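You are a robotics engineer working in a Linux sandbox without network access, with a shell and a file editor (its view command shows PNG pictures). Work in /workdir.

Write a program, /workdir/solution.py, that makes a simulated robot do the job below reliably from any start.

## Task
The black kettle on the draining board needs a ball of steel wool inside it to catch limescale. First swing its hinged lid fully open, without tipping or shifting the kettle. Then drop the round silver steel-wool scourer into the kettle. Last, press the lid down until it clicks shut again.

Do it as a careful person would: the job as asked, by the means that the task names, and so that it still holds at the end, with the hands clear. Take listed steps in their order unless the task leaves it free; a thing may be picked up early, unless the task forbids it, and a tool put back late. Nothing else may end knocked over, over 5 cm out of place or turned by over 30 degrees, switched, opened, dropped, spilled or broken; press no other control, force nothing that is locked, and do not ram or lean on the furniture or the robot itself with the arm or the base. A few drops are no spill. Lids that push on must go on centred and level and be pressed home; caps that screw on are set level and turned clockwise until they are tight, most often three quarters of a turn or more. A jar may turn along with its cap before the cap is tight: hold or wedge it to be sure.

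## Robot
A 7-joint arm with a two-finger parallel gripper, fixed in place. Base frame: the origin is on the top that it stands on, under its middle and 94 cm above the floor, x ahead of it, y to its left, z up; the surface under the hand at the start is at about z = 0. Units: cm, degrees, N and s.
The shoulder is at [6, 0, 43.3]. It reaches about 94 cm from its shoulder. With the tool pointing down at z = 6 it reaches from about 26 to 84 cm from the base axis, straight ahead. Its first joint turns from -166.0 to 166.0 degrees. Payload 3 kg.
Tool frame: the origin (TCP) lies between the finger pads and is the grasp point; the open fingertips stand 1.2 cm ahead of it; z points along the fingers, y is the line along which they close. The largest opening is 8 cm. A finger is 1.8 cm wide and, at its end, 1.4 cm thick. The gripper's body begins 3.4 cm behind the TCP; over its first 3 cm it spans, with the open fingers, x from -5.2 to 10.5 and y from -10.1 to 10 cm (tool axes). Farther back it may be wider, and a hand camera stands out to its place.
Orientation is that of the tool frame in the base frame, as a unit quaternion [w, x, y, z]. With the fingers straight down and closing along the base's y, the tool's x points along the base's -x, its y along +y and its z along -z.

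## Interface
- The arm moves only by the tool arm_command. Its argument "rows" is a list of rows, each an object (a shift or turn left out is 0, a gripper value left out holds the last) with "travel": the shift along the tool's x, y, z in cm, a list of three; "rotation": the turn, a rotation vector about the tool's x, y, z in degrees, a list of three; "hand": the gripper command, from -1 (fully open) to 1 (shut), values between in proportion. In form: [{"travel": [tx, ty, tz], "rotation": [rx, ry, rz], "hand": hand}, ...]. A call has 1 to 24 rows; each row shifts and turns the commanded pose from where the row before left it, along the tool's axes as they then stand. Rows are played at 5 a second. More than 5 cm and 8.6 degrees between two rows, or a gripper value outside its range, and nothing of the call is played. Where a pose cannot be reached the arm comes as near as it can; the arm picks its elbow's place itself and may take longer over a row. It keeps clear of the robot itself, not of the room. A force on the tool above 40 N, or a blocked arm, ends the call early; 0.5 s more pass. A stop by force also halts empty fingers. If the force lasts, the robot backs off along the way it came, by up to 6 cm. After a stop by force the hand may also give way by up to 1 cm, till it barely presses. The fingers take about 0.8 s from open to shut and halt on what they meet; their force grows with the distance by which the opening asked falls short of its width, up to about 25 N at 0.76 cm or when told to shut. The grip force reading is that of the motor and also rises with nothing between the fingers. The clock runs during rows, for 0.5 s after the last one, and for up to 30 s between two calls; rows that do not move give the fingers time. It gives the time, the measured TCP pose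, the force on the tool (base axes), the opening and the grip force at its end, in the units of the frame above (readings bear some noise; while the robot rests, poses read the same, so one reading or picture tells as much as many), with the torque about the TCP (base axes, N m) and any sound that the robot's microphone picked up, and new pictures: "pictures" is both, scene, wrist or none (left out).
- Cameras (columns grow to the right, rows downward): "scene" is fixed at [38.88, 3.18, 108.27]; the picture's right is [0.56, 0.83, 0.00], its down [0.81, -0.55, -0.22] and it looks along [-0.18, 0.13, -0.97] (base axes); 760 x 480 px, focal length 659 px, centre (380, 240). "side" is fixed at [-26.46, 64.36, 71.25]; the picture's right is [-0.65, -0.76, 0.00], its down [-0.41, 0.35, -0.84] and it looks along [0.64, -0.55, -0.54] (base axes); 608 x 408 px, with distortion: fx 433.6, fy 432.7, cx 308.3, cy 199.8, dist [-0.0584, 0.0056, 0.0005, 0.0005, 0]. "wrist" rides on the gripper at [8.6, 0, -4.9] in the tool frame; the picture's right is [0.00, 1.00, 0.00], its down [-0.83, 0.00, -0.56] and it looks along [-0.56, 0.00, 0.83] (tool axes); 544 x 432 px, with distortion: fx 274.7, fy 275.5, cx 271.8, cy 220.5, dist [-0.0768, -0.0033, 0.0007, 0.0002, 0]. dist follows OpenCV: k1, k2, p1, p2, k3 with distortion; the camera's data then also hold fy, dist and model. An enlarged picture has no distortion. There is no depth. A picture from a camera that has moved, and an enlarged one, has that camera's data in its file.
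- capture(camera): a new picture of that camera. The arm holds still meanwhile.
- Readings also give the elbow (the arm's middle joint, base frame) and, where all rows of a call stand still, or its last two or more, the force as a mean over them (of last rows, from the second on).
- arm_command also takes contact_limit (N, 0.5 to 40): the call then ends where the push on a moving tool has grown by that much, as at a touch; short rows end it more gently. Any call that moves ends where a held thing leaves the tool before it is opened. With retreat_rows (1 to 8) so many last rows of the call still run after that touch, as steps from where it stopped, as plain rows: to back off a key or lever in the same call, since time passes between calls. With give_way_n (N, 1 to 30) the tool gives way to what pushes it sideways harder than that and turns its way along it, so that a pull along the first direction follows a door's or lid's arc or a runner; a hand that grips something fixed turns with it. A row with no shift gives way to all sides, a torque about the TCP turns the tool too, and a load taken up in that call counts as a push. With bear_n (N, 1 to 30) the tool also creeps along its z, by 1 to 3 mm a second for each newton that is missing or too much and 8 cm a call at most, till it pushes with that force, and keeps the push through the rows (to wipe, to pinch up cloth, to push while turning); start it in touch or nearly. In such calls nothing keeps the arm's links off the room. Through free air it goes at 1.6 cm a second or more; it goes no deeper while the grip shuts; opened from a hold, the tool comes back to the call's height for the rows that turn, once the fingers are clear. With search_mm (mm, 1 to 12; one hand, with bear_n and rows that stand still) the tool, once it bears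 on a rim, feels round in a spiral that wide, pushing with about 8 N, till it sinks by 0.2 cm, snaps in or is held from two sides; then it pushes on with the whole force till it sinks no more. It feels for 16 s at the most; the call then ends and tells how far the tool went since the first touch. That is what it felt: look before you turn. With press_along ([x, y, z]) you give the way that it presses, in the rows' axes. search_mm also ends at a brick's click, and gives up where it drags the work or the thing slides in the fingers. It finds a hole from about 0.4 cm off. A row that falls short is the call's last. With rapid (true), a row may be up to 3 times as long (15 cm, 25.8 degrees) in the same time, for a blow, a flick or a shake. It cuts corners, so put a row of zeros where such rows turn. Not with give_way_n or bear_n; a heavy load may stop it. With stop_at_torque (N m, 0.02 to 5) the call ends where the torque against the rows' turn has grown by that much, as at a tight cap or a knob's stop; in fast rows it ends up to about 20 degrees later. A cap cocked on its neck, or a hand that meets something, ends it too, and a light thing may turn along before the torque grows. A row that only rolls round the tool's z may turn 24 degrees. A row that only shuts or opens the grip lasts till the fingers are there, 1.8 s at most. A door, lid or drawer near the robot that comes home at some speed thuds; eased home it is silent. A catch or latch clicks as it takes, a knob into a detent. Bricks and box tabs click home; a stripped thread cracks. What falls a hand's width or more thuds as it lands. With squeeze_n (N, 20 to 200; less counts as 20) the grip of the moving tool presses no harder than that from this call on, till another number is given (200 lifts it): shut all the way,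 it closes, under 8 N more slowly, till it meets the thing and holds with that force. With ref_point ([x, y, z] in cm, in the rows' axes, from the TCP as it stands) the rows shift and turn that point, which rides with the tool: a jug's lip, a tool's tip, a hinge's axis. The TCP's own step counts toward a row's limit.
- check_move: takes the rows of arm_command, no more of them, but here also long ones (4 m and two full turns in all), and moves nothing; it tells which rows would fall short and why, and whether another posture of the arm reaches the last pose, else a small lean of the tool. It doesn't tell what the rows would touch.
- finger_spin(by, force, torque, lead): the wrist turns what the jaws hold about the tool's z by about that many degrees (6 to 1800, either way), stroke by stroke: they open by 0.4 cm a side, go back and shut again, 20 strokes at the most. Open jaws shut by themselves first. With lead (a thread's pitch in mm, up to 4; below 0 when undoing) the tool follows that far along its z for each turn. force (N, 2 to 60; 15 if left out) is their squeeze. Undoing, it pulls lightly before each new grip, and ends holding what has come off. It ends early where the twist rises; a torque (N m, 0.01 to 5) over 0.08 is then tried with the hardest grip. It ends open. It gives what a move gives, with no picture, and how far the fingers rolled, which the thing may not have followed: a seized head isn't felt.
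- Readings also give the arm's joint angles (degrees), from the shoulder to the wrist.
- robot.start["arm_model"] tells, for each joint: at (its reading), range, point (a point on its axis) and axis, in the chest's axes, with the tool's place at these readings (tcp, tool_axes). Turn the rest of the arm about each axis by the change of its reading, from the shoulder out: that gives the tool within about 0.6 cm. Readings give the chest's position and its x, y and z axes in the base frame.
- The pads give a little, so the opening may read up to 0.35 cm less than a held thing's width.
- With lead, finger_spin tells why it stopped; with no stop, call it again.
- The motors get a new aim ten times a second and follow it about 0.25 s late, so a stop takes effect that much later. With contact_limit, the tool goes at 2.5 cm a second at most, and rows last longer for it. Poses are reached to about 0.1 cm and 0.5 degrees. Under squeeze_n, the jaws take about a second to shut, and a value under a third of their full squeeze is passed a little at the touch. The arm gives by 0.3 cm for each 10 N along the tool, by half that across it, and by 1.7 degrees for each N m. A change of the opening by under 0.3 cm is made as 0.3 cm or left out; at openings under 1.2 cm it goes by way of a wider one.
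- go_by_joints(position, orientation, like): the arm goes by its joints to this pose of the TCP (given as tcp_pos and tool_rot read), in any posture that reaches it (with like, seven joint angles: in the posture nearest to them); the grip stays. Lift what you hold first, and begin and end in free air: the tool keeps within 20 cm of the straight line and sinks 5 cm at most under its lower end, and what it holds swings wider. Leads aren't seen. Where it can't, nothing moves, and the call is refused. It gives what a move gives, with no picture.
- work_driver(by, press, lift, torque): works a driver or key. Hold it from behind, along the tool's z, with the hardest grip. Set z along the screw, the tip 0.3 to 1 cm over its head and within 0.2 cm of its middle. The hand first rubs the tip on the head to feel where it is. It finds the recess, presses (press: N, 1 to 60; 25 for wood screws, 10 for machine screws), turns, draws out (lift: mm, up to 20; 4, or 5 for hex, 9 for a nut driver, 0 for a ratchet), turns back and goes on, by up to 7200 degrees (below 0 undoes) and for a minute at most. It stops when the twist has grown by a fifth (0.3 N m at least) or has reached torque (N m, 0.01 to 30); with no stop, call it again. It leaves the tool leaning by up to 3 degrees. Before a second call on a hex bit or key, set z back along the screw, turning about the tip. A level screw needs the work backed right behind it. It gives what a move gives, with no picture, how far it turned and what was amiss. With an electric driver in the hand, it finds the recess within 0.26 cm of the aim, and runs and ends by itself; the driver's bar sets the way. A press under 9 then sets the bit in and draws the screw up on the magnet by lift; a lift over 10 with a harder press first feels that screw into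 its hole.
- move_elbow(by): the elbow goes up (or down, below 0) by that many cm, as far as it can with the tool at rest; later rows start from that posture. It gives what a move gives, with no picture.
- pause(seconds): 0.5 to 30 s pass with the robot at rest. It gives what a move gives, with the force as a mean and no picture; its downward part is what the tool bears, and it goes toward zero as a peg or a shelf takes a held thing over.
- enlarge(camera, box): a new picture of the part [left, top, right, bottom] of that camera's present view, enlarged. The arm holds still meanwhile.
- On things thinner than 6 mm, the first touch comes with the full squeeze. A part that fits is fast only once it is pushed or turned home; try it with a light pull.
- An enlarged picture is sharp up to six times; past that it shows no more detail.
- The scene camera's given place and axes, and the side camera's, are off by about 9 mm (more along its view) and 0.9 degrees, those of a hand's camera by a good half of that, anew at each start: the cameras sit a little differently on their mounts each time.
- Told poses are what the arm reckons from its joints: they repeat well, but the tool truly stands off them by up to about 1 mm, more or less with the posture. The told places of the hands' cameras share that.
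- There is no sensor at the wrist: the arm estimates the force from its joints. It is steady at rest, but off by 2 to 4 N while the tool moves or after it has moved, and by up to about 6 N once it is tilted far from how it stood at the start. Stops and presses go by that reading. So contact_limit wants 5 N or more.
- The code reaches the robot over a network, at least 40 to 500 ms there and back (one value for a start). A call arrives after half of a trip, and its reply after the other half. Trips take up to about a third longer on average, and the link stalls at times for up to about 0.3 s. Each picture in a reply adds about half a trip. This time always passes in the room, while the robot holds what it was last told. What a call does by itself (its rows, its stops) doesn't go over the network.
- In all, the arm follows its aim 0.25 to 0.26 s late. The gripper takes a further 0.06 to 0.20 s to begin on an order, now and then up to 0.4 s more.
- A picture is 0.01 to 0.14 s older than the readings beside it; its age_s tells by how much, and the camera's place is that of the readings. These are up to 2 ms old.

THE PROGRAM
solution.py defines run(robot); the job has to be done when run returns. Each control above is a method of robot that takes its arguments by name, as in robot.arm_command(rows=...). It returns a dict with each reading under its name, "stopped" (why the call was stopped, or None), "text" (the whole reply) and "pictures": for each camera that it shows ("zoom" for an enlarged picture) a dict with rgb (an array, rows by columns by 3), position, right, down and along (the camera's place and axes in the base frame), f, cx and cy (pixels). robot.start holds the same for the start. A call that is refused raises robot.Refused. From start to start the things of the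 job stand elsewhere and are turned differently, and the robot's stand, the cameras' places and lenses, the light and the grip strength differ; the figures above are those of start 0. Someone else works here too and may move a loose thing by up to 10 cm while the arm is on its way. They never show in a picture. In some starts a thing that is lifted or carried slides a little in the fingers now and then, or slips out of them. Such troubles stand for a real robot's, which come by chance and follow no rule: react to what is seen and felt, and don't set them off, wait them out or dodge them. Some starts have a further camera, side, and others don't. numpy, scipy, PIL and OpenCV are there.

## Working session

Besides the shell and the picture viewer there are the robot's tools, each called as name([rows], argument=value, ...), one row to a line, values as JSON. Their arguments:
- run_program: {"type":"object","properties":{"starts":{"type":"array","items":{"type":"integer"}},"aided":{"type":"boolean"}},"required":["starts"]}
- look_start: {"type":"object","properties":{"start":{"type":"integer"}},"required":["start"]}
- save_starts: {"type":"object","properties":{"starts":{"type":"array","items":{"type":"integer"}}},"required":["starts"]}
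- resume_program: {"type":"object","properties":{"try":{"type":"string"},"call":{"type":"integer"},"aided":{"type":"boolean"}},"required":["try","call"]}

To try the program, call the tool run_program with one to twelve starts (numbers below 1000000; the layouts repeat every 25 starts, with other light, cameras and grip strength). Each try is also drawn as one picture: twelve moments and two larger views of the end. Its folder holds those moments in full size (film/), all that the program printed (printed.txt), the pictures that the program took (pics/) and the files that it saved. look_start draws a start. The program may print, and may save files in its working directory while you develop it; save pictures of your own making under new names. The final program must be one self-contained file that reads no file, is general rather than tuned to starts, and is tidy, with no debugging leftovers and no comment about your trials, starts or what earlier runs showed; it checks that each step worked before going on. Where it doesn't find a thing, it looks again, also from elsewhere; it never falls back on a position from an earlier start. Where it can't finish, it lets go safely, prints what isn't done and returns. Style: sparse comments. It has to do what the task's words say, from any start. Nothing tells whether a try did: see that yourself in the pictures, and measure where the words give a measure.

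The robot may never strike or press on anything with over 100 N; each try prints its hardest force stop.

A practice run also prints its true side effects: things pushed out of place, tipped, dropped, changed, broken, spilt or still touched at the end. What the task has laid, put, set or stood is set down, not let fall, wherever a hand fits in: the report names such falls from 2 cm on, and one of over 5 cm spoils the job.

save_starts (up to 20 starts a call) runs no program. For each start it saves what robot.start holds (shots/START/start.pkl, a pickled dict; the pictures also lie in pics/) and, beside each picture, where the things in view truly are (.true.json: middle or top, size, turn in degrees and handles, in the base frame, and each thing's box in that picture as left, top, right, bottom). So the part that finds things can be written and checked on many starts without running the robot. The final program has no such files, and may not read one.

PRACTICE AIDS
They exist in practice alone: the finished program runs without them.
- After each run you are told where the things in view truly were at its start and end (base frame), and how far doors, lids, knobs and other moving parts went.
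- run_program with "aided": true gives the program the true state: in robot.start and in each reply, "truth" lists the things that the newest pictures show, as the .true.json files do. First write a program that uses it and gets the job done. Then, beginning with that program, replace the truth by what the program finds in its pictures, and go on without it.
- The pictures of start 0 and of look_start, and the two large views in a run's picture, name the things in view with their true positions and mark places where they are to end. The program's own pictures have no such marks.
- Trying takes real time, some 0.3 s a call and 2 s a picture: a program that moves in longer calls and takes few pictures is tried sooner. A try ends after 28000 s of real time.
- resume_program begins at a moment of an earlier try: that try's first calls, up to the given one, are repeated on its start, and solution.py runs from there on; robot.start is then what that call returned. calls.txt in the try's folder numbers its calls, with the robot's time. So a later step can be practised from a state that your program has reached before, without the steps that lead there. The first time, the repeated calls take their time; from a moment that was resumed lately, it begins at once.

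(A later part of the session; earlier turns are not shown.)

```bash
cd /workdir; sed -n 900,1471p solution.py
```

```text
            if not all(self.hop(posture) for posture in np.linspace(self.joints, stop, count + 1)[1:]):
                return False
        return True

    def descend(self, pose, posture):
        """Takes the tool straight to a pose, with the joints ending near `posture`, and keeps the way back."""
        (position, axes), joints = self.pose, self.joints
        shares = np.linspace(0, 1, int(abs(posture - joints).max() // 14) + 2)[1:, None]
        line = position + shares * (pose[0] - position), axes @ turn(shares * turn_of(axes.T @ pose[1]))
        for step in self.kinematics.solve(joints + shares * (posture - joints), *line, 4):
            self.trail.append(self.joints)
            if not self.hop(step):
                return False
        return True

    def climb(self):
        while self.trail:
            self.hop(self.trail.pop())
        if not self.rise():
            raise Failure("the hand could not be lifted")

    def view_of(self, camera, picture):
        centres, radii = self.kinematics.body(self.joints[None], self.opening)
        count = FINGERS if camera == "wrist" else len(radii)
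        view = View(picture, (centres[0, :count], radii[:count]), on_hand=camera == "wrist").remount(self.mount)
        if self.load:
            position, axes = self.pose
            view.hide(position + np.outer([-2, 0, 2], axes[:, 0]), np.full(3, 2.0))
        return view

    def look(self, camera="wrist"):
        reply = self.robot.capture(camera=camera)
        return self.view_of(camera, reply["pictures"][camera])

    def look_at(self, target, distance, slant, earlier=()):
        for posture in self.planner.viewpoints(self.joints, target, distance, slant, self.load, earlier):
            if self.travel(posture):
                return self.look()
        return None


# ---------------------------------------------------------------- the hand's paths

KNOB_WIDTH, KNOB_TOP, KNOB_OPENING, KNOB_APPROACH = 2.25, 22.7, 4.6, 7.5
SCOURER_LOAD = 4.2


def about(axis, angle):
    return turn(np.multiply.outer(angle, np.eye(3)[axis]))


def scaled(amount, vector):
    return np.asarray(amount)[..., None] * vector


def backed(pose, distance, upward=0.0):
    """The pose drawn back along the fingers, or by the share `upward` straight up."""
    position, axes = pose
    return position + distance * (scaled(upward, UP) - scaled(1 - upward, axes[..., 2])), axes


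def knob_pose(kettle, angle, twist, shut, opened):
    """The tool on the knob at a lid angle. The knob swivels between the pads as the lid swings.

    `twist` turns the fingers off the hinge's line; `shut` and `opened` pitch them against the lid at its two ends.
    """
    pitch = shut + (opened - shut) * angle / OPEN
    axes = kettle.axes @ about(1, angle) @ about(2, twist) @ about(1, pitch) @ tool_axes(0.0)
    return backed((kettle.knob(angle) - 0.06 * angle / OPEN * UP, axes), 0.3)


def swing_path(kettle, angles, twist, shut, opened, upward_first, upward_last):
    """Down to the knob, along with it through the lid's angles, and away."""
    poses = [knob_pose(kettle, angle, twist, shut, opened) for angle in angles]
    return [backed(poses[0], KNOB_APPROACH, upward_first), *poses, backed(poses[-1], KNOB_APPROACH, upward_last)]


def plan_swing(planner, joints, first, last):
    kettle, angles = planner.room.kettle, np.linspace(first, last, 5)

    def paths_of(twist, shut, opened, *upward):
        poses = swing_path(kettle, angles, twist, shut, opened, *upward)
        off_hinge = np.degrees(np.arcsin(abs(np.sin(np.radians(twist)))))
        swivel = opened * np.sign(np.cos(np.radians(twist)))
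        return poses, (off_hinge / 25) ** 2 + (shut / 20) ** 2 + ((swivel + 55) / 25) ** 2

    ranges = [(-90, 270), (-55, 55), (-100, 100), (0, 1), (0, 1)]
    return planner.best_paths(joints, ranges, paths_of, KNOB_OPENING, "lid", lids=np.r_[first, angles, last])


def press_path(kettle, yaw, pitch, roll):
    """From above to where the shut fingertips stand on the knob of the shut lid."""
    axes = tool_axes(yaw) @ about(1, pitch) @ about(0, roll)
    touch = backed((kettle.place([KNOB[0], 0, KNOB_TOP]), axes), 1.2)
    return [backed(touch, 8, 1.0), touch]


def plan_press(planner, joints):
    def paths_of(yaw, pitch, roll):
        return press_path(planner.room.kettle, yaw, pitch, roll), (pitch / 10) ** 2 + (roll / 8) ** 2

    return planner.best_paths(joints, [(-180, 180), (-25, 25), (-20, 20)], paths_of, 0.0, "lid")


def pick_path(scourer, yaw, pitch, roll, aside, height, x, y, top_pitch, top_roll):
    """From above everything to just over the scourer, and on till the fingers stand round it."""
    def axes(share):
        return tool_axes(yaw) @ about(1, pitch + share * top_pitch) @ about(0, roll + share * top_roll)

    grasp = scourer + scaled(aside, heading(yaw)) + scaled(0.2 + 0.05 * abs(roll), UP), axes(0)
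    near = backed(grasp, 5.5)[0]
    top = near * [1, 1, 0] + np.stack([x, y, height], -1)
    return [(near + share * (top - near), axes(share)) for share in (1, 0.75, 0.5, 0.25, 0)] + [grasp]


def plan_pick(planner, joints, scourer):
    def paths_of(*values):
        usual = np.array([0, 0, 0, 0, 30, 0, 0, 0, 0])
        tolerance = np.array([np.inf, 18, 4, 0.5, 8, 10, 10, 15, 15])
        return pick_path(scourer, *values), (((np.transpose(values) - usual) / tolerance) ** 2).sum(1)

    ranges = [(-180, 180), (-45, 45), (-14, 14), (-1.2, 1.2), (30, 38), (-12, 12), (-12, 12), (-25, 25), (-25, 25)]
    return planner.best_paths(joints, ranges, paths_of, 8.0, "scourer", SCOURER_LOAD)


def drop_path(kettle, yaw, pitch, roll, height):
    """From above the open lid to the place over the mouth where the fingers let go."""
    axes = kettle.axes @ about(1, pitch) @ about(0, roll) @ tool_axes(yaw)
    top, release = kettle.place([-1.7, 0, 37]), kettle.place(scaled(height, UP) - [0.7, 0, 0])
    return [(position, axes) for position in np.linspace(top, release, 4)]


def plan_drop(planner, joints):
    def paths_of(yaw, pitch, roll, height):
        cost = 0.9 * height + (pitch / 25) ** 2 + (roll / 20) ** 2
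        return drop_path(planner.room.kettle, yaw, pitch, roll, height), cost

    ranges = [(-180, 180), (-35, 15), (-25, 25), (22.3, 29)]
    return planner.best_paths(joints, ranges, paths_of, 8.0, "scourer", SCOURER_LOAD)


# ---------------------------------------------------------------- keeping track of the scene

class Sight:
    """Finds the wall and the things on the top, and keeps the room's model up to date."""
    SPACE_BESIDE = {"kettle": 20, "scourer": 20, "bottle": 8}

    def __init__(self, arm, room):
        self.arm, self.room = arm, room
        pictures = arm.robot.start["pictures"]
        self.fixed_cameras = [camera for camera in pictures if camera != "wrist"]
        self.views = [arm.view_of(camera, picture) for camera, picture in pictures.items()]
        self.start_body = arm.kinematics.body(arm.joints[None], arm.opening)
        self.things, self.wall_signs = {}, []
        self.calibrated, self.sweeps = False, 0
        self.good_fit = 0.6                       # share of the kettle's outline that has to lie on edges

    def look(self, camera="wrist"):
        self.views.append(self.arm.look(camera))
        return self.views[-1]

    def look_at(self, target, distance, slant, earlier=()):
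        view = self.arm.look_at(target, distance, slant, earlier)
        if view is not None:
            self.views.append(view)
        return view

    def look_afresh(self):
        self.views = []
        for camera in self.fixed_cameras + ["wrist"]:
            self.look(camera)

    def look_elsewhere(self):
        self.sweeps += 1
        base = self.arm.kinematics.shoulder * [1, 1, 0]
        middle = np.mean([*self.things.values(), self.start_body[0][0, 0]], 0)
        direction = bearing(middle - base) + (0, 35, -35, 70, -70, 105, -105)[self.sweeps % 7]
        self.look_at(base + 42 * heading(direction), 45, 25)
        self.look(self.fixed_cameras[0])

    def first_look(self):
        """Draws the hand in and up, within the space that the arm already takes, to see the walls in depth."""
        arm, (position, axes) = self.arm, self.arm.pose
        out = (position - arm.kinematics.shoulder) * [1, 1, 0]
        self.room.walls = [(normal, self.extent(normal) + 2) for normal in heading(np.arange(0, 360, 15))]
        least = np.minimum(arm.planner.all_gaps(arm.joints, arm.opening) - 0.5, 0)
        for rise in (4, 10):
            goals = position + rise * UP - np.outer(np.clip(np.linalg.norm(out) - 30, 0, [8, 6, 4, 2, 0]), unit(out))
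            postures = arm.kinematics.solve(np.tile(arm.joints, (len(goals), 1)), goals, axes, 5)
            for goal in goals[(arm.planner.all_gaps(postures, arm.opening) > least).all(1)][:1]:
                arm.slide([(goal, axes)], step=3)
                self.look()
        self.look(self.fixed_cameras[0])
        self.things = {"kettle": place for place, _ in self.candidates(kettle_score, 1.25, 0.6)[:1]}
        self.read_walls()

    def extent(self, normal, most_space=np.inf):
        """How far the room reaches at least in a direction, going by the arm's first posture and the things found."""
        centres, radii = self.start_body
        beside = [place @ normal + min(self.SPACE_BESIDE[name], most_space) for name, place in self.things.items()]
        return max(21.0, (centres[0] @ normal + radii).max(), *beside)

    def read_walls(self):
        views = [view for view in self.views if view.on_hand][-10:]
        normals = heading(room_yaw(views) + np.arange(0, 360, 90))
        self.wall_signs = [(normal, *find_wall(views, normal, self.extent(normal, 8))) for normal in normals]
        normal, distance, relief = max(self.wall_signs, key=lambda sign: sign[2])
        if self.calibrated and relief > 100:
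            self.room.wall = normal, distance
        self.set_limits()

    def set_limits(self):
        """Where no wall is seen, the arm stays within the span of the things and of its own first posture."""
        clearest = max(relief for _, _, relief in self.wall_signs)
        self.room.walls = []
        for normal, distance, relief in self.wall_signs:
            if self.room.wall is None:
                seen = relief > max(15, 0.6 * clearest)
                self.room.walls.append((normal, distance if seen else self.extent(normal, 9) + 3))
            elif relief == clearest:
                self.room.walls.append((normal, distance))
            elif normal @ self.room.wall[0] > -0.5:
                self.room.walls.append((normal, self.extent(normal) + 3))

    def candidates(self, score, cell, least, centre=None, half=84, clear_of_kettle=False):
        places = grid(self.arm.kinematics.shoulder if centre is None else centre, half, cell)
        views, allowed = self.views[-12:], self.room.free_top(places)
        if clear_of_kettle:
            views = [view.without(*self.room.kettle.cover()) for view in views]
            allowed &= self.room.kettle.distance(places + 2 * UP) > 1.5
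        return peaks(places, np.where(allowed, summed(views, places, score, 0.7), -np.inf), 7, least, 8)

    def search(self, name, candidates, examine):
        """Examines the likeliest places, and looks round when none is left."""
        dismissed = []
        for attempt in range(10):
            places = [place for place, _ in candidates()
                      if sum(np.linalg.norm(place - other) < 5 for other in dismissed) <= attempt // 6]
            if places:
                found = examine(places[0])
                if found is not None:
                    return found
                dismissed.append(places[0])
            if not places or attempt % 2:
                self.look_elsewhere()
        raise Failure(f"the {name} was not found")

    def find_kettle(self):
        kettle = self.search("kettle", lambda: self.candidates(kettle_score, 1.25, 0.15), self.examine_kettle)
        if self.room.wall is None:
            self.read_walls()
        for _ in range(2):
            if self.room.wall is None:
                normal = max(self.wall_signs, key=lambda sign: sign[2])[0]
                self.look_at(kettle.origin + 12 * normal + 8 * UP, 35, 45, self.views[-3:])
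                self.read_walls()

    def examine_kettle(self, place):
        """Fits the kettle in several close views; the first such fit also calibrates the hand camera."""
        known, views = self.room.kettle, []
        wanted = 2 if self.calibrated else 4
        for _ in range(wanted + 4):
            view = (self.look_at(place + 17 * UP, 24, 20, views[-3:])
                    or self.look_at(place + 10 * UP, 48, 45, views[-3:]))
            if view is None:
                return None
            views.append(view)
            places = grid(place, 13, 1.0)
            near = peaks(places, summed(views[-3:], places, kettle_score, 0.0) / len(views[-3:]), 7, 0.18, 1)
            if near:
                place = self.things["kettle"] = near[0][0]
                self.set_limits()
            elif len(views) > 1:
                return None
            if len(views) < wanted:
                continue
            lids = (0.0,) if known is None else sorted({0.0, known.lid, OPEN})
            trials = [Kettle(*place[:2], yaw, lid) for yaw in range(0, 360, 8) for lid in lids]
            for trial in match_kettle(views[-wanted:], trials, 2.1)[:3]:
                kettle, mount, shares = fit_kettle(views[-wanted:], trial, self.arm.mount,
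                                                   free_mount=not self.calibrated, free_lid=trial.lid > 0)
                if shares.mean() > self.good_fit and shares.min() > 0.8 * self.good_fit:
                    self.arm.mount, self.calibrated = mount, True
                    for view in self.views:
                        view.remount(mount)
                    self.room.kettle, self.things["kettle"] = kettle.with_lid(kettle.lid), kettle.origin
                    self.set_limits()
                    return kettle
            self.good_fit = max(self.good_fit - 0.03, 0.45)
        return None

    def kettle_in_place(self, view=None):
        """Whether the hand camera shows the kettle and its lid about as they are believed to be; refines its place."""
        known = self.room.kettle
        kettle, _, shares = fit_kettle([view or self.look()], known, self.arm.mount,
                                       free_mount=False, free_lid=known.lid > AJAR, reaches=(5, 3, 2.5))
        if shares[0] < 0.75 * self.good_fit or (abs(kettle.state - known.state) > [0.5, 0.5, 4, 3]).any():
            return False
        self.room.kettle = kettle.with_lid(known.lid)
        return True

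    def find_scourer(self):
        scourer = self.search("scourer", lambda: self.candidates(scourer_score, 0.75, 0.2, clear_of_kettle=True),
                              self.examine_scourer)
        self.find_bottle(scourer)
        return scourer

    def find_bottle(self, scourer):
        bottles = self.candidates(bottle_score, 1.0, 0.25, scourer, 36, clear_of_kettle=True)
        if bottles and bottles[0][1] > 0.8:
            self.things["bottle"] = bottles[0][0]
            self.set_limits()
        apart = [(place, score) for place, score in bottles if np.linalg.norm((place - scourer)[:2]) > 6]
        self.room.bottles = [place for place, score in apart[:2] if score > 0.6 * apart[0][1]]

    def spot_scourer(self, views, guess, half):
        """The scourer's middle within `half` of a guess, or None."""
        views = [view.without(*self.room.kettle.cover()) for view in views]
        centre, match, texture = fit_scourer(views, guess, half)
        return centre if match > 0.25 and texture > 0.05 else None

    def examine_scourer(self, place):
        """Confirms the scourer from two sides, which also tells that it lies on the top and not in the sink."""
        centre, tried, showing = place + SCOURER_HEIGHT * UP, [], []
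        for attempt in range(5):
            self.find_bottle(centre)
            view = (self.look_at(centre, 30, 18, tried) or self.look_at(centre, 45, 45, tried)
                    or self.look_at(centre, 56, 53, tried))
            if view is None:
                break
            tried.append(view)
            spot = self.spot_scourer([view], centre, 3)
            if spot is None:
                spot = self.spot_scourer([view], centre, 12)
            if spot is not None:
                showing = (showing if np.linalg.norm(spot - centre) < 1.5 else []) + [view]
                centre = self.things["scourer"] = spot
                self.set_limits()
                if len(showing) == 2:
                    return self.spot_scourer(showing, centre, 1.5)
            elif attempt and not showing:
                break
        return None

    def look_inside(self):
        """Looks down through the mouth. Whether the scourer is in there, or None if the kettle isn't as expected."""
        view = self.look_at(self.room.kettle.place([-1, 0, 10]), 32, 0)
        if view is None or not self.kettle_in_place(view):
            return None
        _, match, texture = fit_scourer([view], self.room.kettle.place([0, 0, 6.5]), 2.5)
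        return match > 0.1 and texture > 0.035


# ---------------------------------------------------------------- the job

class Job:
    TRIES = 5

    def __init__(self, robot):
        self.room = Room()
        self.arm = Arm(robot, self.room)
        self.planner = self.arm.planner
        self.sight = Sight(self.arm, self.room)
        self.setbacks = Counter()
        self.picked_from = None

    def begin(self, plan, *details):
        """Plans a move and travels to where it begins. Returns its parameters and postures, or None twice.

        After a setback with a kind of move, the next best plan gets its turn.
        """
        for margins in Room.MARGINS:
            self.room.fittings, self.room.margin = margins
            plans = deque(plan(self.planner, self.arm.joints, *details)[:5])
            plans.rotate(-self.setbacks[plan])
            for values, postures in plans:
                if self.arm.travel(postures[0]):
                    return values, postures
                if self.arm.load and not self.holds_scourer():
                    return None, None
        return None, None

    def holds_knob(self):
        return abs(self.arm.opening - KNOB_WIDTH) < 0.5

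    def holds_scourer(self):
        return 2.0 < self.arm.opening < 7.0

    def lid_stands_open(self):
        return self.room.kettle.lid > OPEN - 3

    def find_kettle_again(self):
        self.sight.look_afresh()
        self.sight.find_kettle()

    def swing_lid(self, goal):
        """Carries the lid by its knob to an angle and lets go. False if that didn't work out."""
        arm, angles = self.arm, np.linspace(self.room.kettle.lid, goal, 21)
        arm.set_fingers(KNOB_OPENING)
        grip, _ = self.begin(plan_swing, angles[0], goal)
        if grip is None:
            raise Failure("the hand has no room to swing the lid")
        for share in (0.55, 1.0):
            in_place = self.sight.kettle_in_place()
            above, on_knob, *arc, away = swing_path(self.room.kettle, angles, *grip)
            stop = above[0] + share * (on_knob[0] - above[0]), on_knob[1]
            if not (in_place and arm.slide([stop], step=0.5, contact_limit=8)):
                self.setbacks[plan_swing] += in_place
                arm.slide([above], step=1.0)
                return False
        arm.set_fingers(0)
        carried = self.holds_knob() and arm.slide(arc, step=0.6, swing=3) and self.holds_knob()
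        arm.set_fingers(KNOB_OPENING)
        if carried:
            arm.slide([away], step=1.0)
            self.room.kettle = self.room.kettle.with_lid(goal)
        else:
            self.setbacks[plan_swing] += 1
            arm.slide([backed(arm.pose, KNOB_APPROACH, np.mean(grip[-2:]))], step=1.0)
            arm.rise()
        return carried

    def open_lid(self):
        for _ in range(self.TRIES):
            if self.swing_lid(OPEN) and self.sight.look_inside() is not None:
                return
            self.find_kettle_again()
            if self.lid_stands_open():
                return
        raise Failure("the lid did not stay fully open")

    def pick_scourer(self):
        """Finds the scourer and lifts it. False if it wasn't where it had been seen or didn't come along."""
        arm = self.arm
        arm.set_fingers(8)
        scourer = self.sight.find_scourer()
        way, postures = self.begin(plan_pick, scourer)
        if way is None:
            raise Failure("the hand has no room to reach the scourer")
        for stage in range(1, len(postures) - 1):
            reached = arm.descend(pick_path(scourer, *way)[stage], postures[stage])
            seen = self.sight.spot_scourer([self.sight.look()], scourer, 2.5) if reached else None
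            if seen is None or np.linalg.norm(seen - scourer) > 1.2:
                self.setbacks[plan_pick] += not reached
                arm.climb()
                return False
            scourer = seen
        *_, near, grasp = pick_path(scourer, *way)
        arm.slide([near], step=0.5)
        arm.slide([grasp], step=0.5, contact_limit=8)
        if arm.is_at(*grasp):
            arm.set_fingers(0)
        if self.holds_scourer():
            arm.load, self.picked_from = SCOURER_LOAD, scourer
        else:
            self.setbacks[plan_pick] += 1
            arm.set_fingers(8)
        arm.slide([near], step=1.0)
        arm.climb()
        return self.carries_scourer()

    def carries_scourer(self):
        if not self.holds_scourer():
            self.arm.load = 0.0
        return self.arm.load > 0

    def put_scourer_back(self):
        arm = self.arm
        way, postures = self.begin(plan_pick, self.picked_from)
        if way is not None:
            *down, grasp = pick_path(self.picked_from, *way)
            if all(arm.descend(pose, posture) for pose, posture in zip(down[1:], postures[1:])):
                arm.slide([grasp], step=0.5, contact_limit=8)
                arm.set_fingers(8)
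                arm.slide([down[-1]], step=1.0)
            arm.climb()

    def release_over_mouth(self):
        """Carries the scourer to the open kettle and lets go. It is put back where that can't be done."""
        arm = self.arm
        for _ in range(self.TRIES):
            way, _ = self.begin(plan_drop)
            if way is not None and self.sight.kettle_in_place():
                top, *_, release = drop_path(self.room.kettle, *way)
                if arm.slide([release], step=0.6, contact_limit=8):
                    arm.set_fingers(8)
                else:
                    self.setbacks[plan_drop] += 1
                arm.slide([top], step=1.5)
            if not self.carries_scourer():
                return
            self.find_kettle_again()
            if not self.lid_stands_open():
                break
        if self.carries_scourer():
            self.put_scourer_back()

    def scourer_inside(self):
        for _ in range(self.TRIES):
            inside = self.sight.look_inside()
            if inside is not None:
                return inside
            self.find_kettle_again()
            if not self.lid_stands_open():
                self.open_lid()
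        return False

    def drop_scourer(self):
        for _ in range(2 * self.TRIES):
            if self.pick_scourer():
                self.release_over_mouth()
                if self.carries_scourer():
                    break
                if self.scourer_inside():
                    return
            self.sight.look_afresh()
        raise Failure("the scourer did not get into the kettle")

    def press_lid(self):
        """Presses on the knob, a little harder at each step, until the catch clicks."""
        arm = self.arm
        arm.set_fingers(0)
        way, _ = self.begin(plan_press)
        if way is None:
            raise Failure("the hand has no room to press the lid")
        if not self.sight.kettle_in_place():
            return False
        above, (touch, axes) = press_path(self.room.kettle, *way)
        if arm.slide([(touch + 0.9 * UP, axes)], step=0.5, contact_limit=8):
            at_rest = arm.force[2]
            for _ in range(30):
                if "click" in arm.sounds or arm.force[2] - at_rest > 30 or arm.pose[0][2] < touch[2] - 0.6:
                    break
                arm.nudge(-0.1 * UP)
        arm.slide([above], step=0.6)
        clicked = "click" in arm.sounds
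        self.setbacks[plan_press] += not clicked
        return clicked

    def close_lid(self):
        for _ in range(self.TRIES):
            if self.room.kettle.lid > AJAR:
                self.arm.sounds = ""
            if (self.room.kettle.lid <= AJAR or self.swing_lid(RESTING)) and self.press_lid():
                return
            self.find_kettle_again()
        raise Failure("the lid did not click shut")

    def give_up(self):
        """Sets down or lets go of whatever is held, and lifts the hand clear."""
        arm = self.arm
        with contextlib.suppress(Failure, arm.robot.Refused):
            if self.carries_scourer():
                self.put_scourer_back()
            if not self.carries_scourer():
                arm.set_fingers(max(arm.opening, KNOB_OPENING))
            arm.climb()


def run(robot):
    job = Job(robot)
    steps = {"opening the lid": job.open_lid, "dropping the scourer in": job.drop_scourer,
             "pressing the lid shut": job.close_lid}
    try:
        job.sight.first_look()
        job.sight.find_kettle()
        for name in list(steps):
            steps[name]()
            del steps[name]
    except (Failure, robot.Refused) as trouble:
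        print(f"Not done: {', '.join(steps)} ({trouble}).")
        job.give_up()
```

View /workdir/runs/028_start163/film.png

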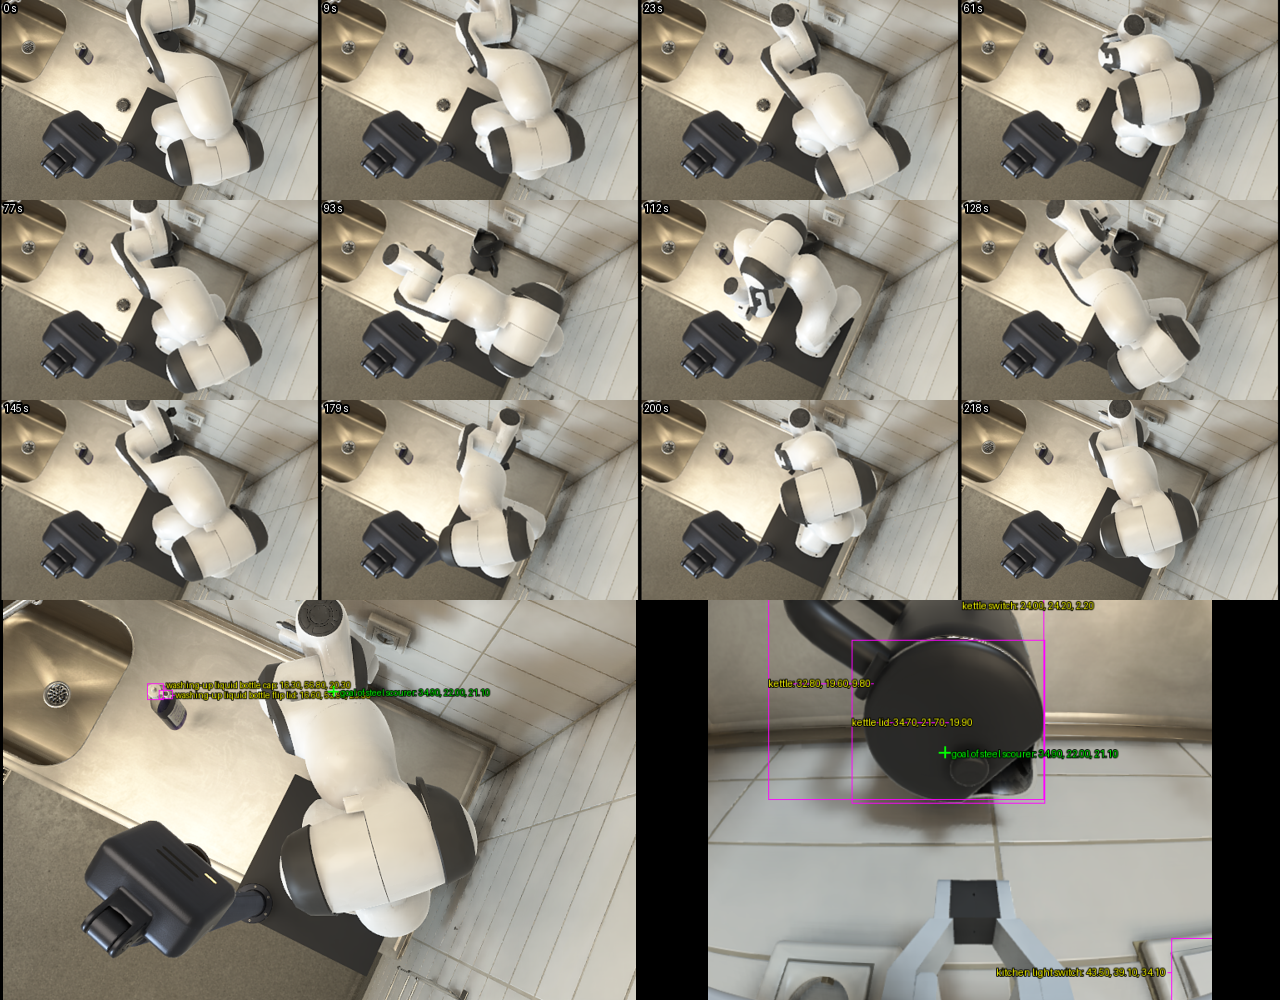

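run_program(starts=[173,174,175,176,177,178,179,180,181,182,183,184], aided=false)

```text
start 173: the program ran to its end; ended at 136 s after 89 calls; force stops 0; side effects: none; picture: runs/029_start173/film.png
truly, at the start (base frame, cm): kettle lid middle [18.0, 43.7, 19.9], turned to -0.0 degrees (shut 0.0, open 82.0); steel scourer middle [0.8, 62.2, 1.8], turned 73.0 degrees; kettle middle [20.4, 42.2, 9.8], turned -30.0 degrees; washing-up liquid bottle flip lid middle [17.3, 64.7, 20.6], turned to 176.0 degrees (shut 0.0, open 185.0); washing-up liquid bottle cap middle [17.0, 67.6, 20.3], turned 6.0 degrees
truly, at the end (base frame, cm): kettle lid middle [17.9, 43.8, 19.9], turned to -0.0 degrees (shut 0.0, open 82.0); steel scourer middle [17.5, 43.9, 5.9], turned 128.0 degrees; kettle middle [20.3, 42.3, 9.8], turned -30.0 degrees; kitchen light switch middle [38.5, 44.1, 34.1], turned to 5.0 degrees (shut -5.0, open 5.0); washing-up liquid bottle flip lid middle [17.3, 64.7, 20.6], turned to 176.0 degrees (shut 0.0, open 185.0); washing-up liquid bottle cap middle [17.0, 67.6, 20.3], turned 6.0 degrees; kettle switch middle [17.5, 32.8, 2.2], turned to 0.0 degrees (shut 0.0, open 14.0); washing-up liquid bottle middle [17.0, 67.6, 10.2], turned 6.0 degrees
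truly, parts that move: kettle lid turns from 0 (shut) to 82 (open) degrees: -0 at the start, -0 to 82 on the way, -0 at the end; washing-up liquid bottle flip lid turns from 0 (shut) to 185 (open) degrees: 176 at the start, 176 to 176 on the way, 176 at the end; kitchen light switch turns from -5 (shut) to 5 (open) degrees: 5 at the start, 5 to 5 on the way, 5 at the end; kettle switch turns from 0 (shut) to 14 (open) degrees: -0 at the start, -0 to -0 on the way, 0 at the end; tap lever turns from 0 (shut) to 26 (open) degrees: -0 at the start, -0 to -0 on the way, -0 at the end; tap temperature swivel turns from -45 (shut) to 45 (open) degrees: 0 at the start, 0 to 0 on the way, 0 at the end; tap spout turns from -75 (shut) to 75 (open) degrees: -27.8 at the start, -27.8 to -27.8 on the way, -27.8 at the end

start 174: the program ran to its end; ended at 175 s after 99 calls; force stops 0; side effects: none; picture: runs/029_start174/film.png
truly, at the start (base frame, cm): kettle lid middle [0.7, -26.8, 19.9], turned to -0.0 degrees (shut 0.0, open 82.0); steel scourer middle [33.2, 20.5, 1.8], turned -162.0 degrees; kettle middle [-1.2, -28.8, 9.8], turned -133.0 degrees
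truly, at the end (base frame, cm): kettle lid middle [0.8, -26.7, 19.9], turned to -0.0 degrees (shut 0.0, open 82.0); steel scourer middle [3.3, -24.5, 5.9], turned 141.0 degrees; kettle middle [-1.1, -28.7, 9.8], turned -131.0 degrees; kettle switch middle [-10.0, -24.1, 2.2], turned to 0.0 degrees (shut 0.0, open 14.0); kitchen light switch middle [37.2, -24.3, 34.1], turned to 5.0 degrees (shut -5.0, open 5.0); washing-up liquid bottle flip lid middle [30.3, 6.8, 20.6], turned to 176.0 degrees (shut 0.0, open 185.0)
truly, parts that move: kettle lid turns from 0 (shut) to 82 (open) degrees: -0 at the start, -0 to 82 on the way, -0 at the end; kitchen light switch turns from -5 (shut) to 5 (open) degrees: 5 at the start, 5 to 5 on the way, 5 at the end; kettle switch turns from 0 (shut) to 14 (open) degrees: -0 at the start, -0 to -0 on the way, 0 at the end; washing-up liquid bottle flip lid turns from 0 (shut) to 185 (open) degrees: 176 at the start, 176 to 176 on the way, 176 at the end; tap lever turns from 0 (shut) to 26 (open) degrees: -0 at the start, -0 to -0 on the way, -0 at the end; tap temperature swivel turns from -45 (shut) to 45 (open) degrees: 0 at the start, 0 to 0 on the way, 0 at the end; tap spout turns from -75 (shut) to 75 (open) degrees: -27.8 at the start, -27.8 to -27.8 on the way, -27.8 at the end

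start 175: the program ran to its end; ended at 155 s after 87 calls; force stops 0; side effects: none; picture: runs/029_start175/film.png
truly, at the start (base frame, cm): kettle lid middle [36.1, 10.0, 19.9], turned to -0.0 degrees (shut 0.0, open 82.0); steel scourer middle [29.1, 42.3, 1.8], turned 0.0 degrees; kettle middle [34.9, 12.5, 9.8], turned 118.0 degrees; kitchen light switch middle [58.4, -3.1, 34.1], turned to 5.0 degrees (shut -5.0, open 5.0)
truly, at the end (base frame, cm): kettle lid middle [36.2, 10.0, 19.9], turned to -0.0 degrees (shut 0.0, open 82.0); steel scourer middle [35.5, 10.8, 5.9], turned 36.0 degrees; kettle middle [35.0, 12.5, 9.8], turned 117.0 degrees; kitchen light switch middle [58.4, -3.1, 34.1], turned to 5.0 degrees (shut -5.0, open 5.0); kettle switch middle [42.4, 19.1, 2.2], turned to 0.0 degrees (shut 0.0, open 14.0); washing-up liquid bottle flip lid middle [41.8, 42.7, 20.6], turned to 176.0 degrees (shut 0.0, open 185.0); washing-up liquid bottle cap middle [43.6, 45.0, 20.3], turned -39.0 degrees; washing-up liquid bottle middle [43.6, 45.0, 10.2], turned -39.0 degrees
truly, parts that move: kettle lid turns from 0 (shut) to 82 (open) degrees: -0 at the start, -0 to 82 on the way, -0 at the end; kitchen light switch turns from -5 (shut) to 5 (open) degrees: 5 at the start, 5 to 5 on the way, 5 at the end; kettle switch turns from 0 (shut) to 14 (open) degrees: -0 at the start, -0 to -0 on the way, 0 at the end; washing-up liquid bottle flip lid turns from 0 (shut) to 185 (open) degrees: 176 at the start, 176 to 176 on the way, 176 at the end

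start 176: the program ran to its end; ended at 169 s after 83 calls; force stops 0; side effects: none; picture: runs/029_start176/film.png
truly, at the start (base frame, cm): kettle lid middle [24.8, 31.7, 19.9], turned to -0.0 degrees (shut 0.0, open 82.0); steel scourer middle [-4.8, 45.4, 1.8], turned 89.0 degrees; kettle middle [22.6, 30.0, 9.8], turned -140.0 degrees; washing-up liquid bottle flip lid middle [4.2, 64.7, 20.6], turned to 176.0 degrees (shut 0.0, open 185.0); washing-up liquid bottle cap middle [3.9, 67.6, 20.3], turned 6.0 degrees; kitchen light switch middle [43.5, 44.1, 34.1], turned to 5.0 degrees (shut -5.0, open 5.0); washing-up liquid bottle middle [3.9, 67.6, 10.2], turned 6.0 degrees
truly, at the end (base frame, cm): kettle lid middle [24.9, 31.9, 19.9], turned to -0.0 degrees (shut 0.0, open 82.0); steel scourer middle [25.0, 32.6, 6.0], turned 8.0 degrees; kettle middle [22.7, 30.2, 9.8], turned -140.0 degrees; kitchen light switch middle [43.5, 44.1, 34.1], turned to 5.0 degrees (shut -5.0, open 5.0); kettle switch middle [14.6, 36.0, 2.2], turned to 0.0 degrees (shut 0.0, open 14.0); washing-up liquid bottle flip lid middle [4.2, 64.7, 20.6], turned to 176.0 degrees (shut 0.0, open 185.0); washing-up liquid bottle cap middle [3.9, 67.6, 20.3], turned 6.0 degrees
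truly, parts that move: kettle lid turns from 0 (shut) to 82 (open) degrees: -0 at the start, -0 to 82 on the way, -0 at the end; washing-up liquid bottle flip lid turns from 0 (shut) to 185 (open) degrees: 176 at the start, 176 to 176 on the way, 176 at the end; kitchen light switch turns from -5 (shut) to 5 (open) degrees: 5 at the start, 5 to 5 on the way, 5 at the end; kettle switch turns from 0 (shut) to 14 (open) degrees: -0 at the start, -0 to -0 on the way, 0 at the end

start 177: the program ran to its end; ended at 198 s after 104 calls; force stops 0; side effects: none; picture: runs/029_start177/film.png
truly, at the start (base frame, cm): kettle lid middle [40.1, 19.9, 19.9], turned to -0.0 degrees (shut 0.0, open 82.0); steel scourer middle [30.0, 36.8, 1.8], turned -153.0 degrees; kettle middle [41.7, 17.6, 9.8], turned -54.0 degrees; washing-up liquid bottle flip lid middle [39.8, 44.7, 20.6], turned to 176.0 degrees (shut 0.0, open 185.0); washing-up liquid bottle cap middle [41.6, 46.9, 20.3], turned -39.0 degrees; kitchen light switch middle [58.4, -3.1, 34.1], turned to 5.0 degrees (shut -5.0, open 5.0); washing-up liquid bottle middle [41.6, 46.9, 10.2], turned -39.0 degrees
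truly, at the end (base frame, cm): kettle lid middle [40.0, 20.0, 19.9], turned to -0.0 degrees (shut 0.0, open 82.0); steel scourer middle [41.3, 17.4, 5.9], turned -21.0 degrees; kettle middle [41.6, 17.8, 9.8], turned -53.0 degrees; washing-up liquid bottle flip lid middle [39.8, 44.7, 20.6], turned to 176.0 degrees (shut 0.0, open 185.0); washing-up liquid bottle cap middle [41.6, 46.9, 20.3], turned -39.0 degrees; kitchen light switch middle [58.4, -3.1, 34.1], turned to 5.0 degrees (shut -5.0, open 5.0); kettle switch middle [35.4, 10.0, 2.2], turned to 0.0 degrees (shut 0.0, open 14.0); washing-up liquid bottle middle [41.6, 46.9, 10.2], turned -39.0 degrees
truly, parts that move: kettle lid turns from 0 (shut) to 82 (open) degrees: -0 at the start, -0 to 82 on the way, -0 at the end; washing-up liquid bottle flip lid turns from 0 (shut) to 185 (open) degrees: 176 at the start, 176 to 176 on the way, 176 at the end; kitchen light switch turns from -5 (shut) to 5 (open) degrees: 5 at the start, 5 to 5 on the way, 5 at the end; kettle switch turns from 0 (shut) to 14 (open) degrees: -0 at the start, -0 to -0 on the way, 0 at the end; tap lever turns from 0 (shut) to 26 (open) degrees: -0 at the start, -0 to -0 on the way, -0 at the end; tap temperature swivel turns from -45 (shut) to 45 (open) degrees: 0 at the start, 0 to 0 on the way, 0 at the end

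start 178: the program ran to its end; ended at 148 s after 83 calls; force stops 0; side effects: none; picture: runs/029_start178/film.png
truly, at the start (base frame, cm): kettle lid middle [45.4, 4.6, 19.9], turned to -0.0 degrees (shut 0.0, open 82.0); steel scourer middle [26.7, 37.6, 1.8], turned -35.0 degrees; kettle middle [47.8, 3.2, 9.8], turned -29.0 degrees; washing-up liquid bottle flip lid middle [47.9, 36.6, 20.6], turned to 176.0 degrees (shut 0.0, open 185.0); washing-up liquid bottle cap middle [49.7, 38.8, 20.3], turned -39.0 degrees; washing-up liquid bottle middle [49.7, 38.8, 10.2], turned -39.0 degrees
truly, at the end (base frame, cm): kettle lid middle [45.1, 4.8, 19.9], turned to -0.0 degrees (shut 0.0, open 82.0); steel scourer middle [45.1, 4.0, 6.0], turned -92.0 degrees; kettle middle [47.5, 3.4, 9.8], turned -29.0 degrees; kitchen light switch middle [58.4, -3.1, 34.1], turned to 5.0 degrees (shut -5.0, open 5.0); kettle switch middle [44.9, -6.2, 2.2], turned to 0.0 degrees (shut 0.0, open 14.0); washing-up liquid bottle flip lid middle [47.9, 36.6, 20.6], turned to 176.0 degrees (shut 0.0, open 185.0); washing-up liquid bottle cap middle [49.7, 38.8, 20.3], turned -39.0 degrees; washing-up liquid bottle middle [49.7, 38.8, 10.2], turned -39.0 degrees
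truly, parts that move: kettle lid turns from 0 (shut) to 82 (open) degrees: -0 at the start, -0 to 82 on the way, -0 at the end; washing-up liquid bottle flip lid turns from 0 (shut) to 185 (open) degrees: 176 at the start, 176 to 176 on the way, 176 at the end; kitchen light switch turns from -5 (shut) to 5 (open) degrees: 5 at the start, 5 to 5 on the way, 5 at the end; kettle switch turns from 0 (shut) to 14 (open) degrees: -0 at the start, -0 to -0 on the way, 0 at the end; tap lever turns from 0 (shut) to 26 (open) degrees: -0 at the start, -0 to -0 on the way, -0 at the end; tap temperature swivel turns from -45 (shut) to 45 (open) degrees: 0 at the start, 0 to 0 on the way, 0 at the end

start 179: the program ran to its end; ended at 152 s after 89 calls; force stops 0; side effects: none; picture: runs/029_start179/film.png
truly, at the start (base frame, cm): kettle lid middle [46.2, 11.3, 19.9], turned to -0.0 degrees (shut 0.0, open 82.0); steel scourer middle [16.0, 34.9, 1.8], turned 132.0 degrees; kettle middle [44.1, 13.2, 9.8], turned 138.0 degrees; kitchen light switch middle [51.3, 4.0, 34.1], turned to 5.0 degrees (shut -5.0, open 5.0); washing-up liquid bottle flip lid middle [41.7, 32.4, 20.6], turned to 176.0 degrees (shut 0.0, open 185.0); washing-up liquid bottle cap middle [43.6, 34.7, 20.3], turned -39.0 degrees; washing-up liquid bottle middle [43.6, 34.7, 10.2], turned -39.0 degrees; tap lever middle [75.2, 47.0, 31.0], turned to -0.0 degrees (shut 0.0, open 26.0); tap temperature swivel middle [77.1, 45.1, 30.5], turned to 0.0 degrees (shut -45.0, open 45.0); kettle switch middle [48.7, 22.0, 2.2], turned to -0.0 degrees (shut 0.0, open 14.0)
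truly, at the end (base frame, cm): kettle lid middle [46.4, 11.3, 19.9], turned to -0.0 degrees (shut 0.0, open 82.0); steel scourer middle [47.2, 10.4, 6.0], turned -148.0 degrees; kettle middle [44.3, 13.2, 9.8], turned 139.0 degrees; kitchen light switch middle [51.3, 4.0, 34.1], turned to 5.0 degrees (shut -5.0, open 5.0); washing-up liquid bottle flip lid middle [41.7, 32.4, 20.6], turned to 176.0 degrees (shut 0.0, open 185.0); washing-up liquid bottle cap middle [43.6, 34.7, 20.3], turned -39.0 degrees; kettle switch middle [48.8, 22.1, 2.2], turned to 0.0 degrees (shut 0.0, open 14.0); washing-up liquid bottle middle [43.6, 34.7, 10.2], turned -39.0 degrees
truly, parts that move: kettle lid turns from 0 (shut) to 82 (open) degrees: -0 at the start, -0 to 82 on the way, -0 at the end; kitchen light switch turns from -5 (shut) to 5 (open) degrees: 5 at the start, 5 to 5 on the way, 5 at the end; washing-up liquid bottle flip lid turns from 0 (shut) to 185 (open) degrees: 176 at the start, 176 to 176 on the way, 176 at the end; tap lever turns from 0 (shut) to 26 (open) degrees: -0 at the start, -0 to -0 on the way, -0 at the end; tap temperature swivel turns from -45 (shut) to 45 (open) degrees: 0 at the start, 0 to 0 on the way, 0 at the end; kettle switch turns from 0 (shut) to 14 (open) degrees: -0 at the start, -0 to -0 on the way, 0 at the end

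start 180: the program ran to its end; ended at 180 s after 102 calls; force stops 0; side effects: none; picture: runs/029_start180/film.png
truly, at the start (base frame, cm): kettle lid middle [40.4, -2.9, 19.9], turned to -0.0 degrees (shut 0.0, open 82.0); steel scourer middle [15.7, 28.3, 1.8], turned -131.0 degrees; kettle middle [37.6, -3.4, 9.8], turned -170.0 degrees; washing-up liquid bottle flip lid middle [49.2, 25.7, 20.6], turned to 176.0 degrees (shut 0.0, open 185.0); washing-up liquid bottle cap middle [51.0, 27.9, 20.3], turned -39.0 degrees; kitchen light switch middle [58.4, -3.1, 34.1], turned to 5.0 degrees (shut -5.0, open 5.0); washing-up liquid bottle middle [51.0, 27.9, 10.2], turned -39.0 degrees; tap lever middle [82.2, 39.9, 31.0], turned to -0.0 degrees (shut 0.0, open 26.0); tap temperature swivel middle [84.2, 38.0, 30.5], turned to 0.0 degrees (shut -45.0, open 45.0)
truly, at the end (base frame, cm): kettle lid middle [40.5, -2.9, 19.9], turned to -0.0 degrees (shut 0.0, open 82.0); steel scourer middle [40.8, -6.0, 5.9], turned 49.0 degrees; kettle middle [37.8, -3.3, 9.8], turned -170.0 degrees; kitchen light switch middle [58.4, -3.1, 34.1], turned to 5.0 degrees (shut -5.0, open 5.0); washing-up liquid bottle flip lid middle [49.2, 25.7, 20.6], turned to 176.0 degrees (shut 0.0, open 185.0); kettle switch middle [33.7, 5.7, 2.2], turned to 0.0 degrees (shut 0.0, open 14.0); washing-up liquid bottle cap middle [51.0, 27.9, 20.3], turned -39.0 degrees; washing-up liquid bottle middle [51.0, 27.9, 10.2], turned -39.0 degrees
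truly, parts that move: kettle lid turns from 0 (shut) to 82 (open) degrees: -0 at the start, -0 to 82 on the way, -0 at the end; washing-up liquid bottle flip lid turns from 0 (shut) to 185 (open) degrees: 176 at the start, 176 to 176 on the way, 176 at the end; kitchen light switch turns from -5 (shut) to 5 (open) degrees: 5 at the start, 5 to 5 on the way, 5 at the end; tap lever turns from 0 (shut) to 26 (open) degrees: -0 at the start, -0 to -0 on the way, -0 at the end; tap temperature swivel turns from -45 (shut) to 45 (open) degrees: 0 at the start, 0 to 0 on the way, 0 at the end; kettle switch turns from 0 (shut) to 14 (open) degrees: -0 at the start, -0 to -0 on the way, 0 at the end; tap spout turns from -75 (shut) to 75 (open) degrees: -27.8 at the start, -27.8 to -27.8 on the way, -27.8 at the end

start 181: the program ran to its end; ended at 179 s after 122 calls; force stops 0; side effects: none; picture: runs/029_start181/film.png
truly, at the start (base frame, cm): kettle lid middle [38.7, -1.8, 19.9], turned to -0.0 degrees (shut 0.0, open 82.0); steel scourer middle [22.3, 27.3, 1.8], turned -26.0 degrees; kettle middle [41.0, -3.4, 9.8], turned -34.0 degrees; kitchen light switch middle [31.4, 30.1, 34.1], turned to 5.0 degrees (shut -5.0, open 5.0); kettle switch middle [37.7, -12.7, 2.2], turned to -0.0 degrees (shut 0.0, open 14.0)
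truly, at the end (base frame, cm): kettle lid middle [38.7, -1.7, 19.9], turned to -0.0 degrees (shut 0.0, open 82.0); steel scourer middle [37.6, -3.3, 5.9], turned 16.0 degrees; kettle middle [41.0, -3.3, 9.8], turned -34.0 degrees; kettle switch middle [37.5, -12.6, 2.2], turned to 0.0 degrees (shut 0.0, open 14.0); kitchen light switch middle [31.4, 30.1, 34.1], turned to 5.0 degrees (shut -5.0, open 5.0)
truly, parts that move: kettle lid turns from 0 (shut) to 82 (open) degrees: -0 at the start, -0 to 82 on the way, -0 at the end; kitchen light switch turns from -5 (shut) to 5 (open) degrees: 5 at the start, 5 to 5 on the way, 5 at the end; kettle switch turns from 0 (shut) to 14 (open) degrees: -0 at the start, -0 to -0 on the way, 0 at the end; washing-up liquid bottle flip lid turns from 0 (shut) to 185 (open) degrees: 176 at the start, 176 to 176 on the way, 176 at the end; tap spout turns from -75 (shut) to 75 (open) degrees: -27.8 at the start, -27.8 to -27.8 on the way, -27.8 at the end; tap lever turns from 0 (shut) to 26 (open) degrees: -0 at the start, -0 to -0 on the way, -0 at the end; tap temperature swivel turns from -45 (shut) to 45 (open) degrees: 0 at the start, 0 to 0 on the way, 0 at the end

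start 182: the program ran to its end; ended at 150 s after 86 calls; force stops 0; side effects: none; picture: runs/029_start182/film.png
truly, at the start (base frame, cm): kettle lid middle [60.1, 14.6, 19.9], turned to -0.0 degrees (shut 0.0, open 82.0); steel scourer middle [33.2, 27.2, 1.8], turned 162.0 degrees; kettle middle [57.7, 16.1, 9.8], turned 149.0 degrees; kitchen light switch middle [58.4, -3.1, 34.1], turned to 5.0 degrees (shut -5.0, open 5.0); washing-up liquid bottle flip lid middle [57.8, 34.3, 20.6], turned to 176.0 degrees (shut 0.0, open 185.0); washing-up liquid bottle cap middle [59.6, 36.6, 20.3], turned -39.0 degrees
truly, at the end (base frame, cm): kettle lid middle [60.1, 14.6, 19.9], turned to -0.0 degrees (shut 0.0, open 82.0); steel scourer middle [59.4, 11.4, 6.0], turned 163.0 degrees; kettle middle [57.8, 16.1, 9.8], turned 148.0 degrees; kitchen light switch middle [58.4, -3.1, 34.1], turned to 5.0 degrees (shut -5.0, open 5.0); washing-up liquid bottle flip lid middle [57.8, 34.3, 20.6], turned to 176.0 degrees (shut 0.0, open 185.0); washing-up liquid bottle cap middle [59.6, 36.6, 20.3], turned -39.0 degrees; kettle switch middle [60.8, 25.6, 2.2], turned to 0.0 degrees (shut 0.0, open 14.0); washing-up liquid bottle middle [59.6, 36.6, 10.2], turned -39.0 degrees; tap temperature swivel middle [84.2, 38.0, 30.5], turned to 0.0 degrees (shut -45.0, open 45.0); tap lever middle [82.2, 39.9, 31.0], turned to -0.0 degrees (shut 0.0, open 26.0); tap spout middle [84.1, 46.2, 19.8], turned to -27.8 degrees (shut -75.0, open 75.0)
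truly, parts that move: kettle lid turns from 0 (shut) to 82 (open) degrees: -0 at the start, -0 to 82 on the way, -0 at the end; kitchen light switch turns from -5 (shut) to 5 (open) degrees: 5 at the start, 5 to 5 on the way, 5 at the end; washing-up liquid bottle flip lid turns from 0 (shut) to 185 (open) degrees: 176 at the start, 176 to 176 on the way, 176 at the end; tap lever turns from 0 (shut) to 26 (open) degrees: -0 at the start, -0 to -0 on the way, -0 at the end; kettle switch turns from 0 (shut) to 14 (open) degrees: -0 at the start, -0 to -0 on the way, 0 at the end; tap temperature swivel turns from -45 (shut) to 45 (open) degrees: 0 at the start, 0 to 0 on the way, 0 at the end; tap spout turns from -75 (shut) to 75 (open) degrees: -27.8 at the start, -27.8 to -27.8 on the way, -27.8 at the end

start 183: the program ran to its end; ended at 178 s after 107 calls; force stops 0; side effects: none; picture: runs/029_start183/film.png
truly, at the start (base frame, cm): kettle lid middle [22.1, 27.9, 19.9], turned to -0.0 degrees (shut 0.0, open 82.0); steel scourer middle [0.6, 41.1, 1.8], turned -175.0 degrees; kettle middle [19.4, 27.2, 9.8], turned -166.0 degrees; washing-up liquid bottle flip lid middle [16.6, 69.3, 20.6], turned to 176.0 degrees (shut 0.0, open 185.0); washing-up liquid bottle cap middle [16.3, 72.2, 20.3], turned 6.0 degrees; kitchen light switch middle [43.5, 39.1, 34.1], turned to 5.0 degrees (shut -5.0, open 5.0)
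truly, at the end (base frame, cm): kettle lid middle [22.2, 27.7, 19.9], turned to -0.0 degrees (shut 0.0, open 82.0); steel scourer middle [20.6, 25.3, 5.9], turned -138.0 degrees; kettle middle [19.5, 27.2, 9.8], turned -167.0 degrees; kettle switch middle [15.0, 36.1, 2.2], turned to 0.0 degrees (shut 0.0, open 14.0); washing-up liquid bottle flip lid middle [16.6, 69.3, 20.6], turned to 176.0 degrees (shut 0.0, open 185.0)
truly, parts that move: kettle lid turns from 0 (shut) to 82 (open) degrees: -0 at the start, -0 to 82 on the way, -0 at the end; washing-up liquid bottle flip lid turns from 0 (shut) to 185 (open) degrees: 176 at the start, 176 to 176 on the way, 176 at the end; kitchen light switch turns from -5 (shut) to 5 (open) degrees: 5 at the start, 5 to 5 on the way, 5 at the end; kettle switch turns from 0 (shut) to 14 (open) degrees: -0 at the start, -0 to -0 on the way, 0 at the end; tap lever turns from 0 (shut) to 26 (open) degrees: -0 at the start, -0 to -0 on the way, -0 at the end

start 184: the program ran to its end; ended at 183 s after 102 calls; force stops 0; side effects: none; picture: runs/029_start184/film.png
truly, at the start (base frame, cm): kettle lid middle [3.0, -31.3, 19.9], turned to -0.0 degrees (shut 0.0, open 82.0); steel scourer middle [27.8, -29.1, 1.8], turned 1.0 degrees; kettle middle [1.6, -33.7, 9.8], turned -118.0 degrees; kettle switch middle [-8.0, -31.3, 2.2], turned to -0.0 degrees (shut 0.0, open 14.0)
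truly, at the end (base frame, cm): kettle lid middle [3.1, -31.2, 19.9], turned to -0.0 degrees (shut 0.0, open 82.0); steel scourer middle [1.7, -33.4, 5.9], turned 124.0 degrees; kettle middle [1.8, -33.7, 9.8], turned -118.0 degrees; kitchen light switch middle [30.1, -31.4, 34.1], turned to 5.0 degrees (shut -5.0, open 5.0); kettle switch middle [-7.9, -31.3, 2.2], turned to 0.0 degrees (shut 0.0, open 14.0); washing-up liquid bottle flip lid middle [29.9, -1.9, 20.6], turned to 176.0 degrees (shut 0.0, open 185.0); washing-up liquid bottle cap middle [31.7, 0.3, 20.3], turned -39.0 degrees
truly, parts that move: kettle lid turns from 0 (shut) to 82 (open) degrees: -0 at the start, -0 to 82 on the way, -0 at the end; kettle switch turns from 0 (shut) to 14 (open) degrees: -0 at the start, -0 to -0 on the way, 0 at the end; kitchen light switch turns from -5 (shut) to 5 (open) degrees: 5 at the start, 5 to 5 on the way, 5 at the end; washing-up liquid bottle flip lid turns from 0 (shut) to 185 (open) degrees: 176 at the start, 176 to 176 on the way, 176 at the end; tap lever turns from 0 (shut) to 26 (open) degrees: -0 at the start, -0 to -0 on the way, -0 at the end; tap temperature swivel turns from -45 (shut) to 45 (open) degrees: 0 at the start, 0 to 0 on the way, 0 at the end
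```

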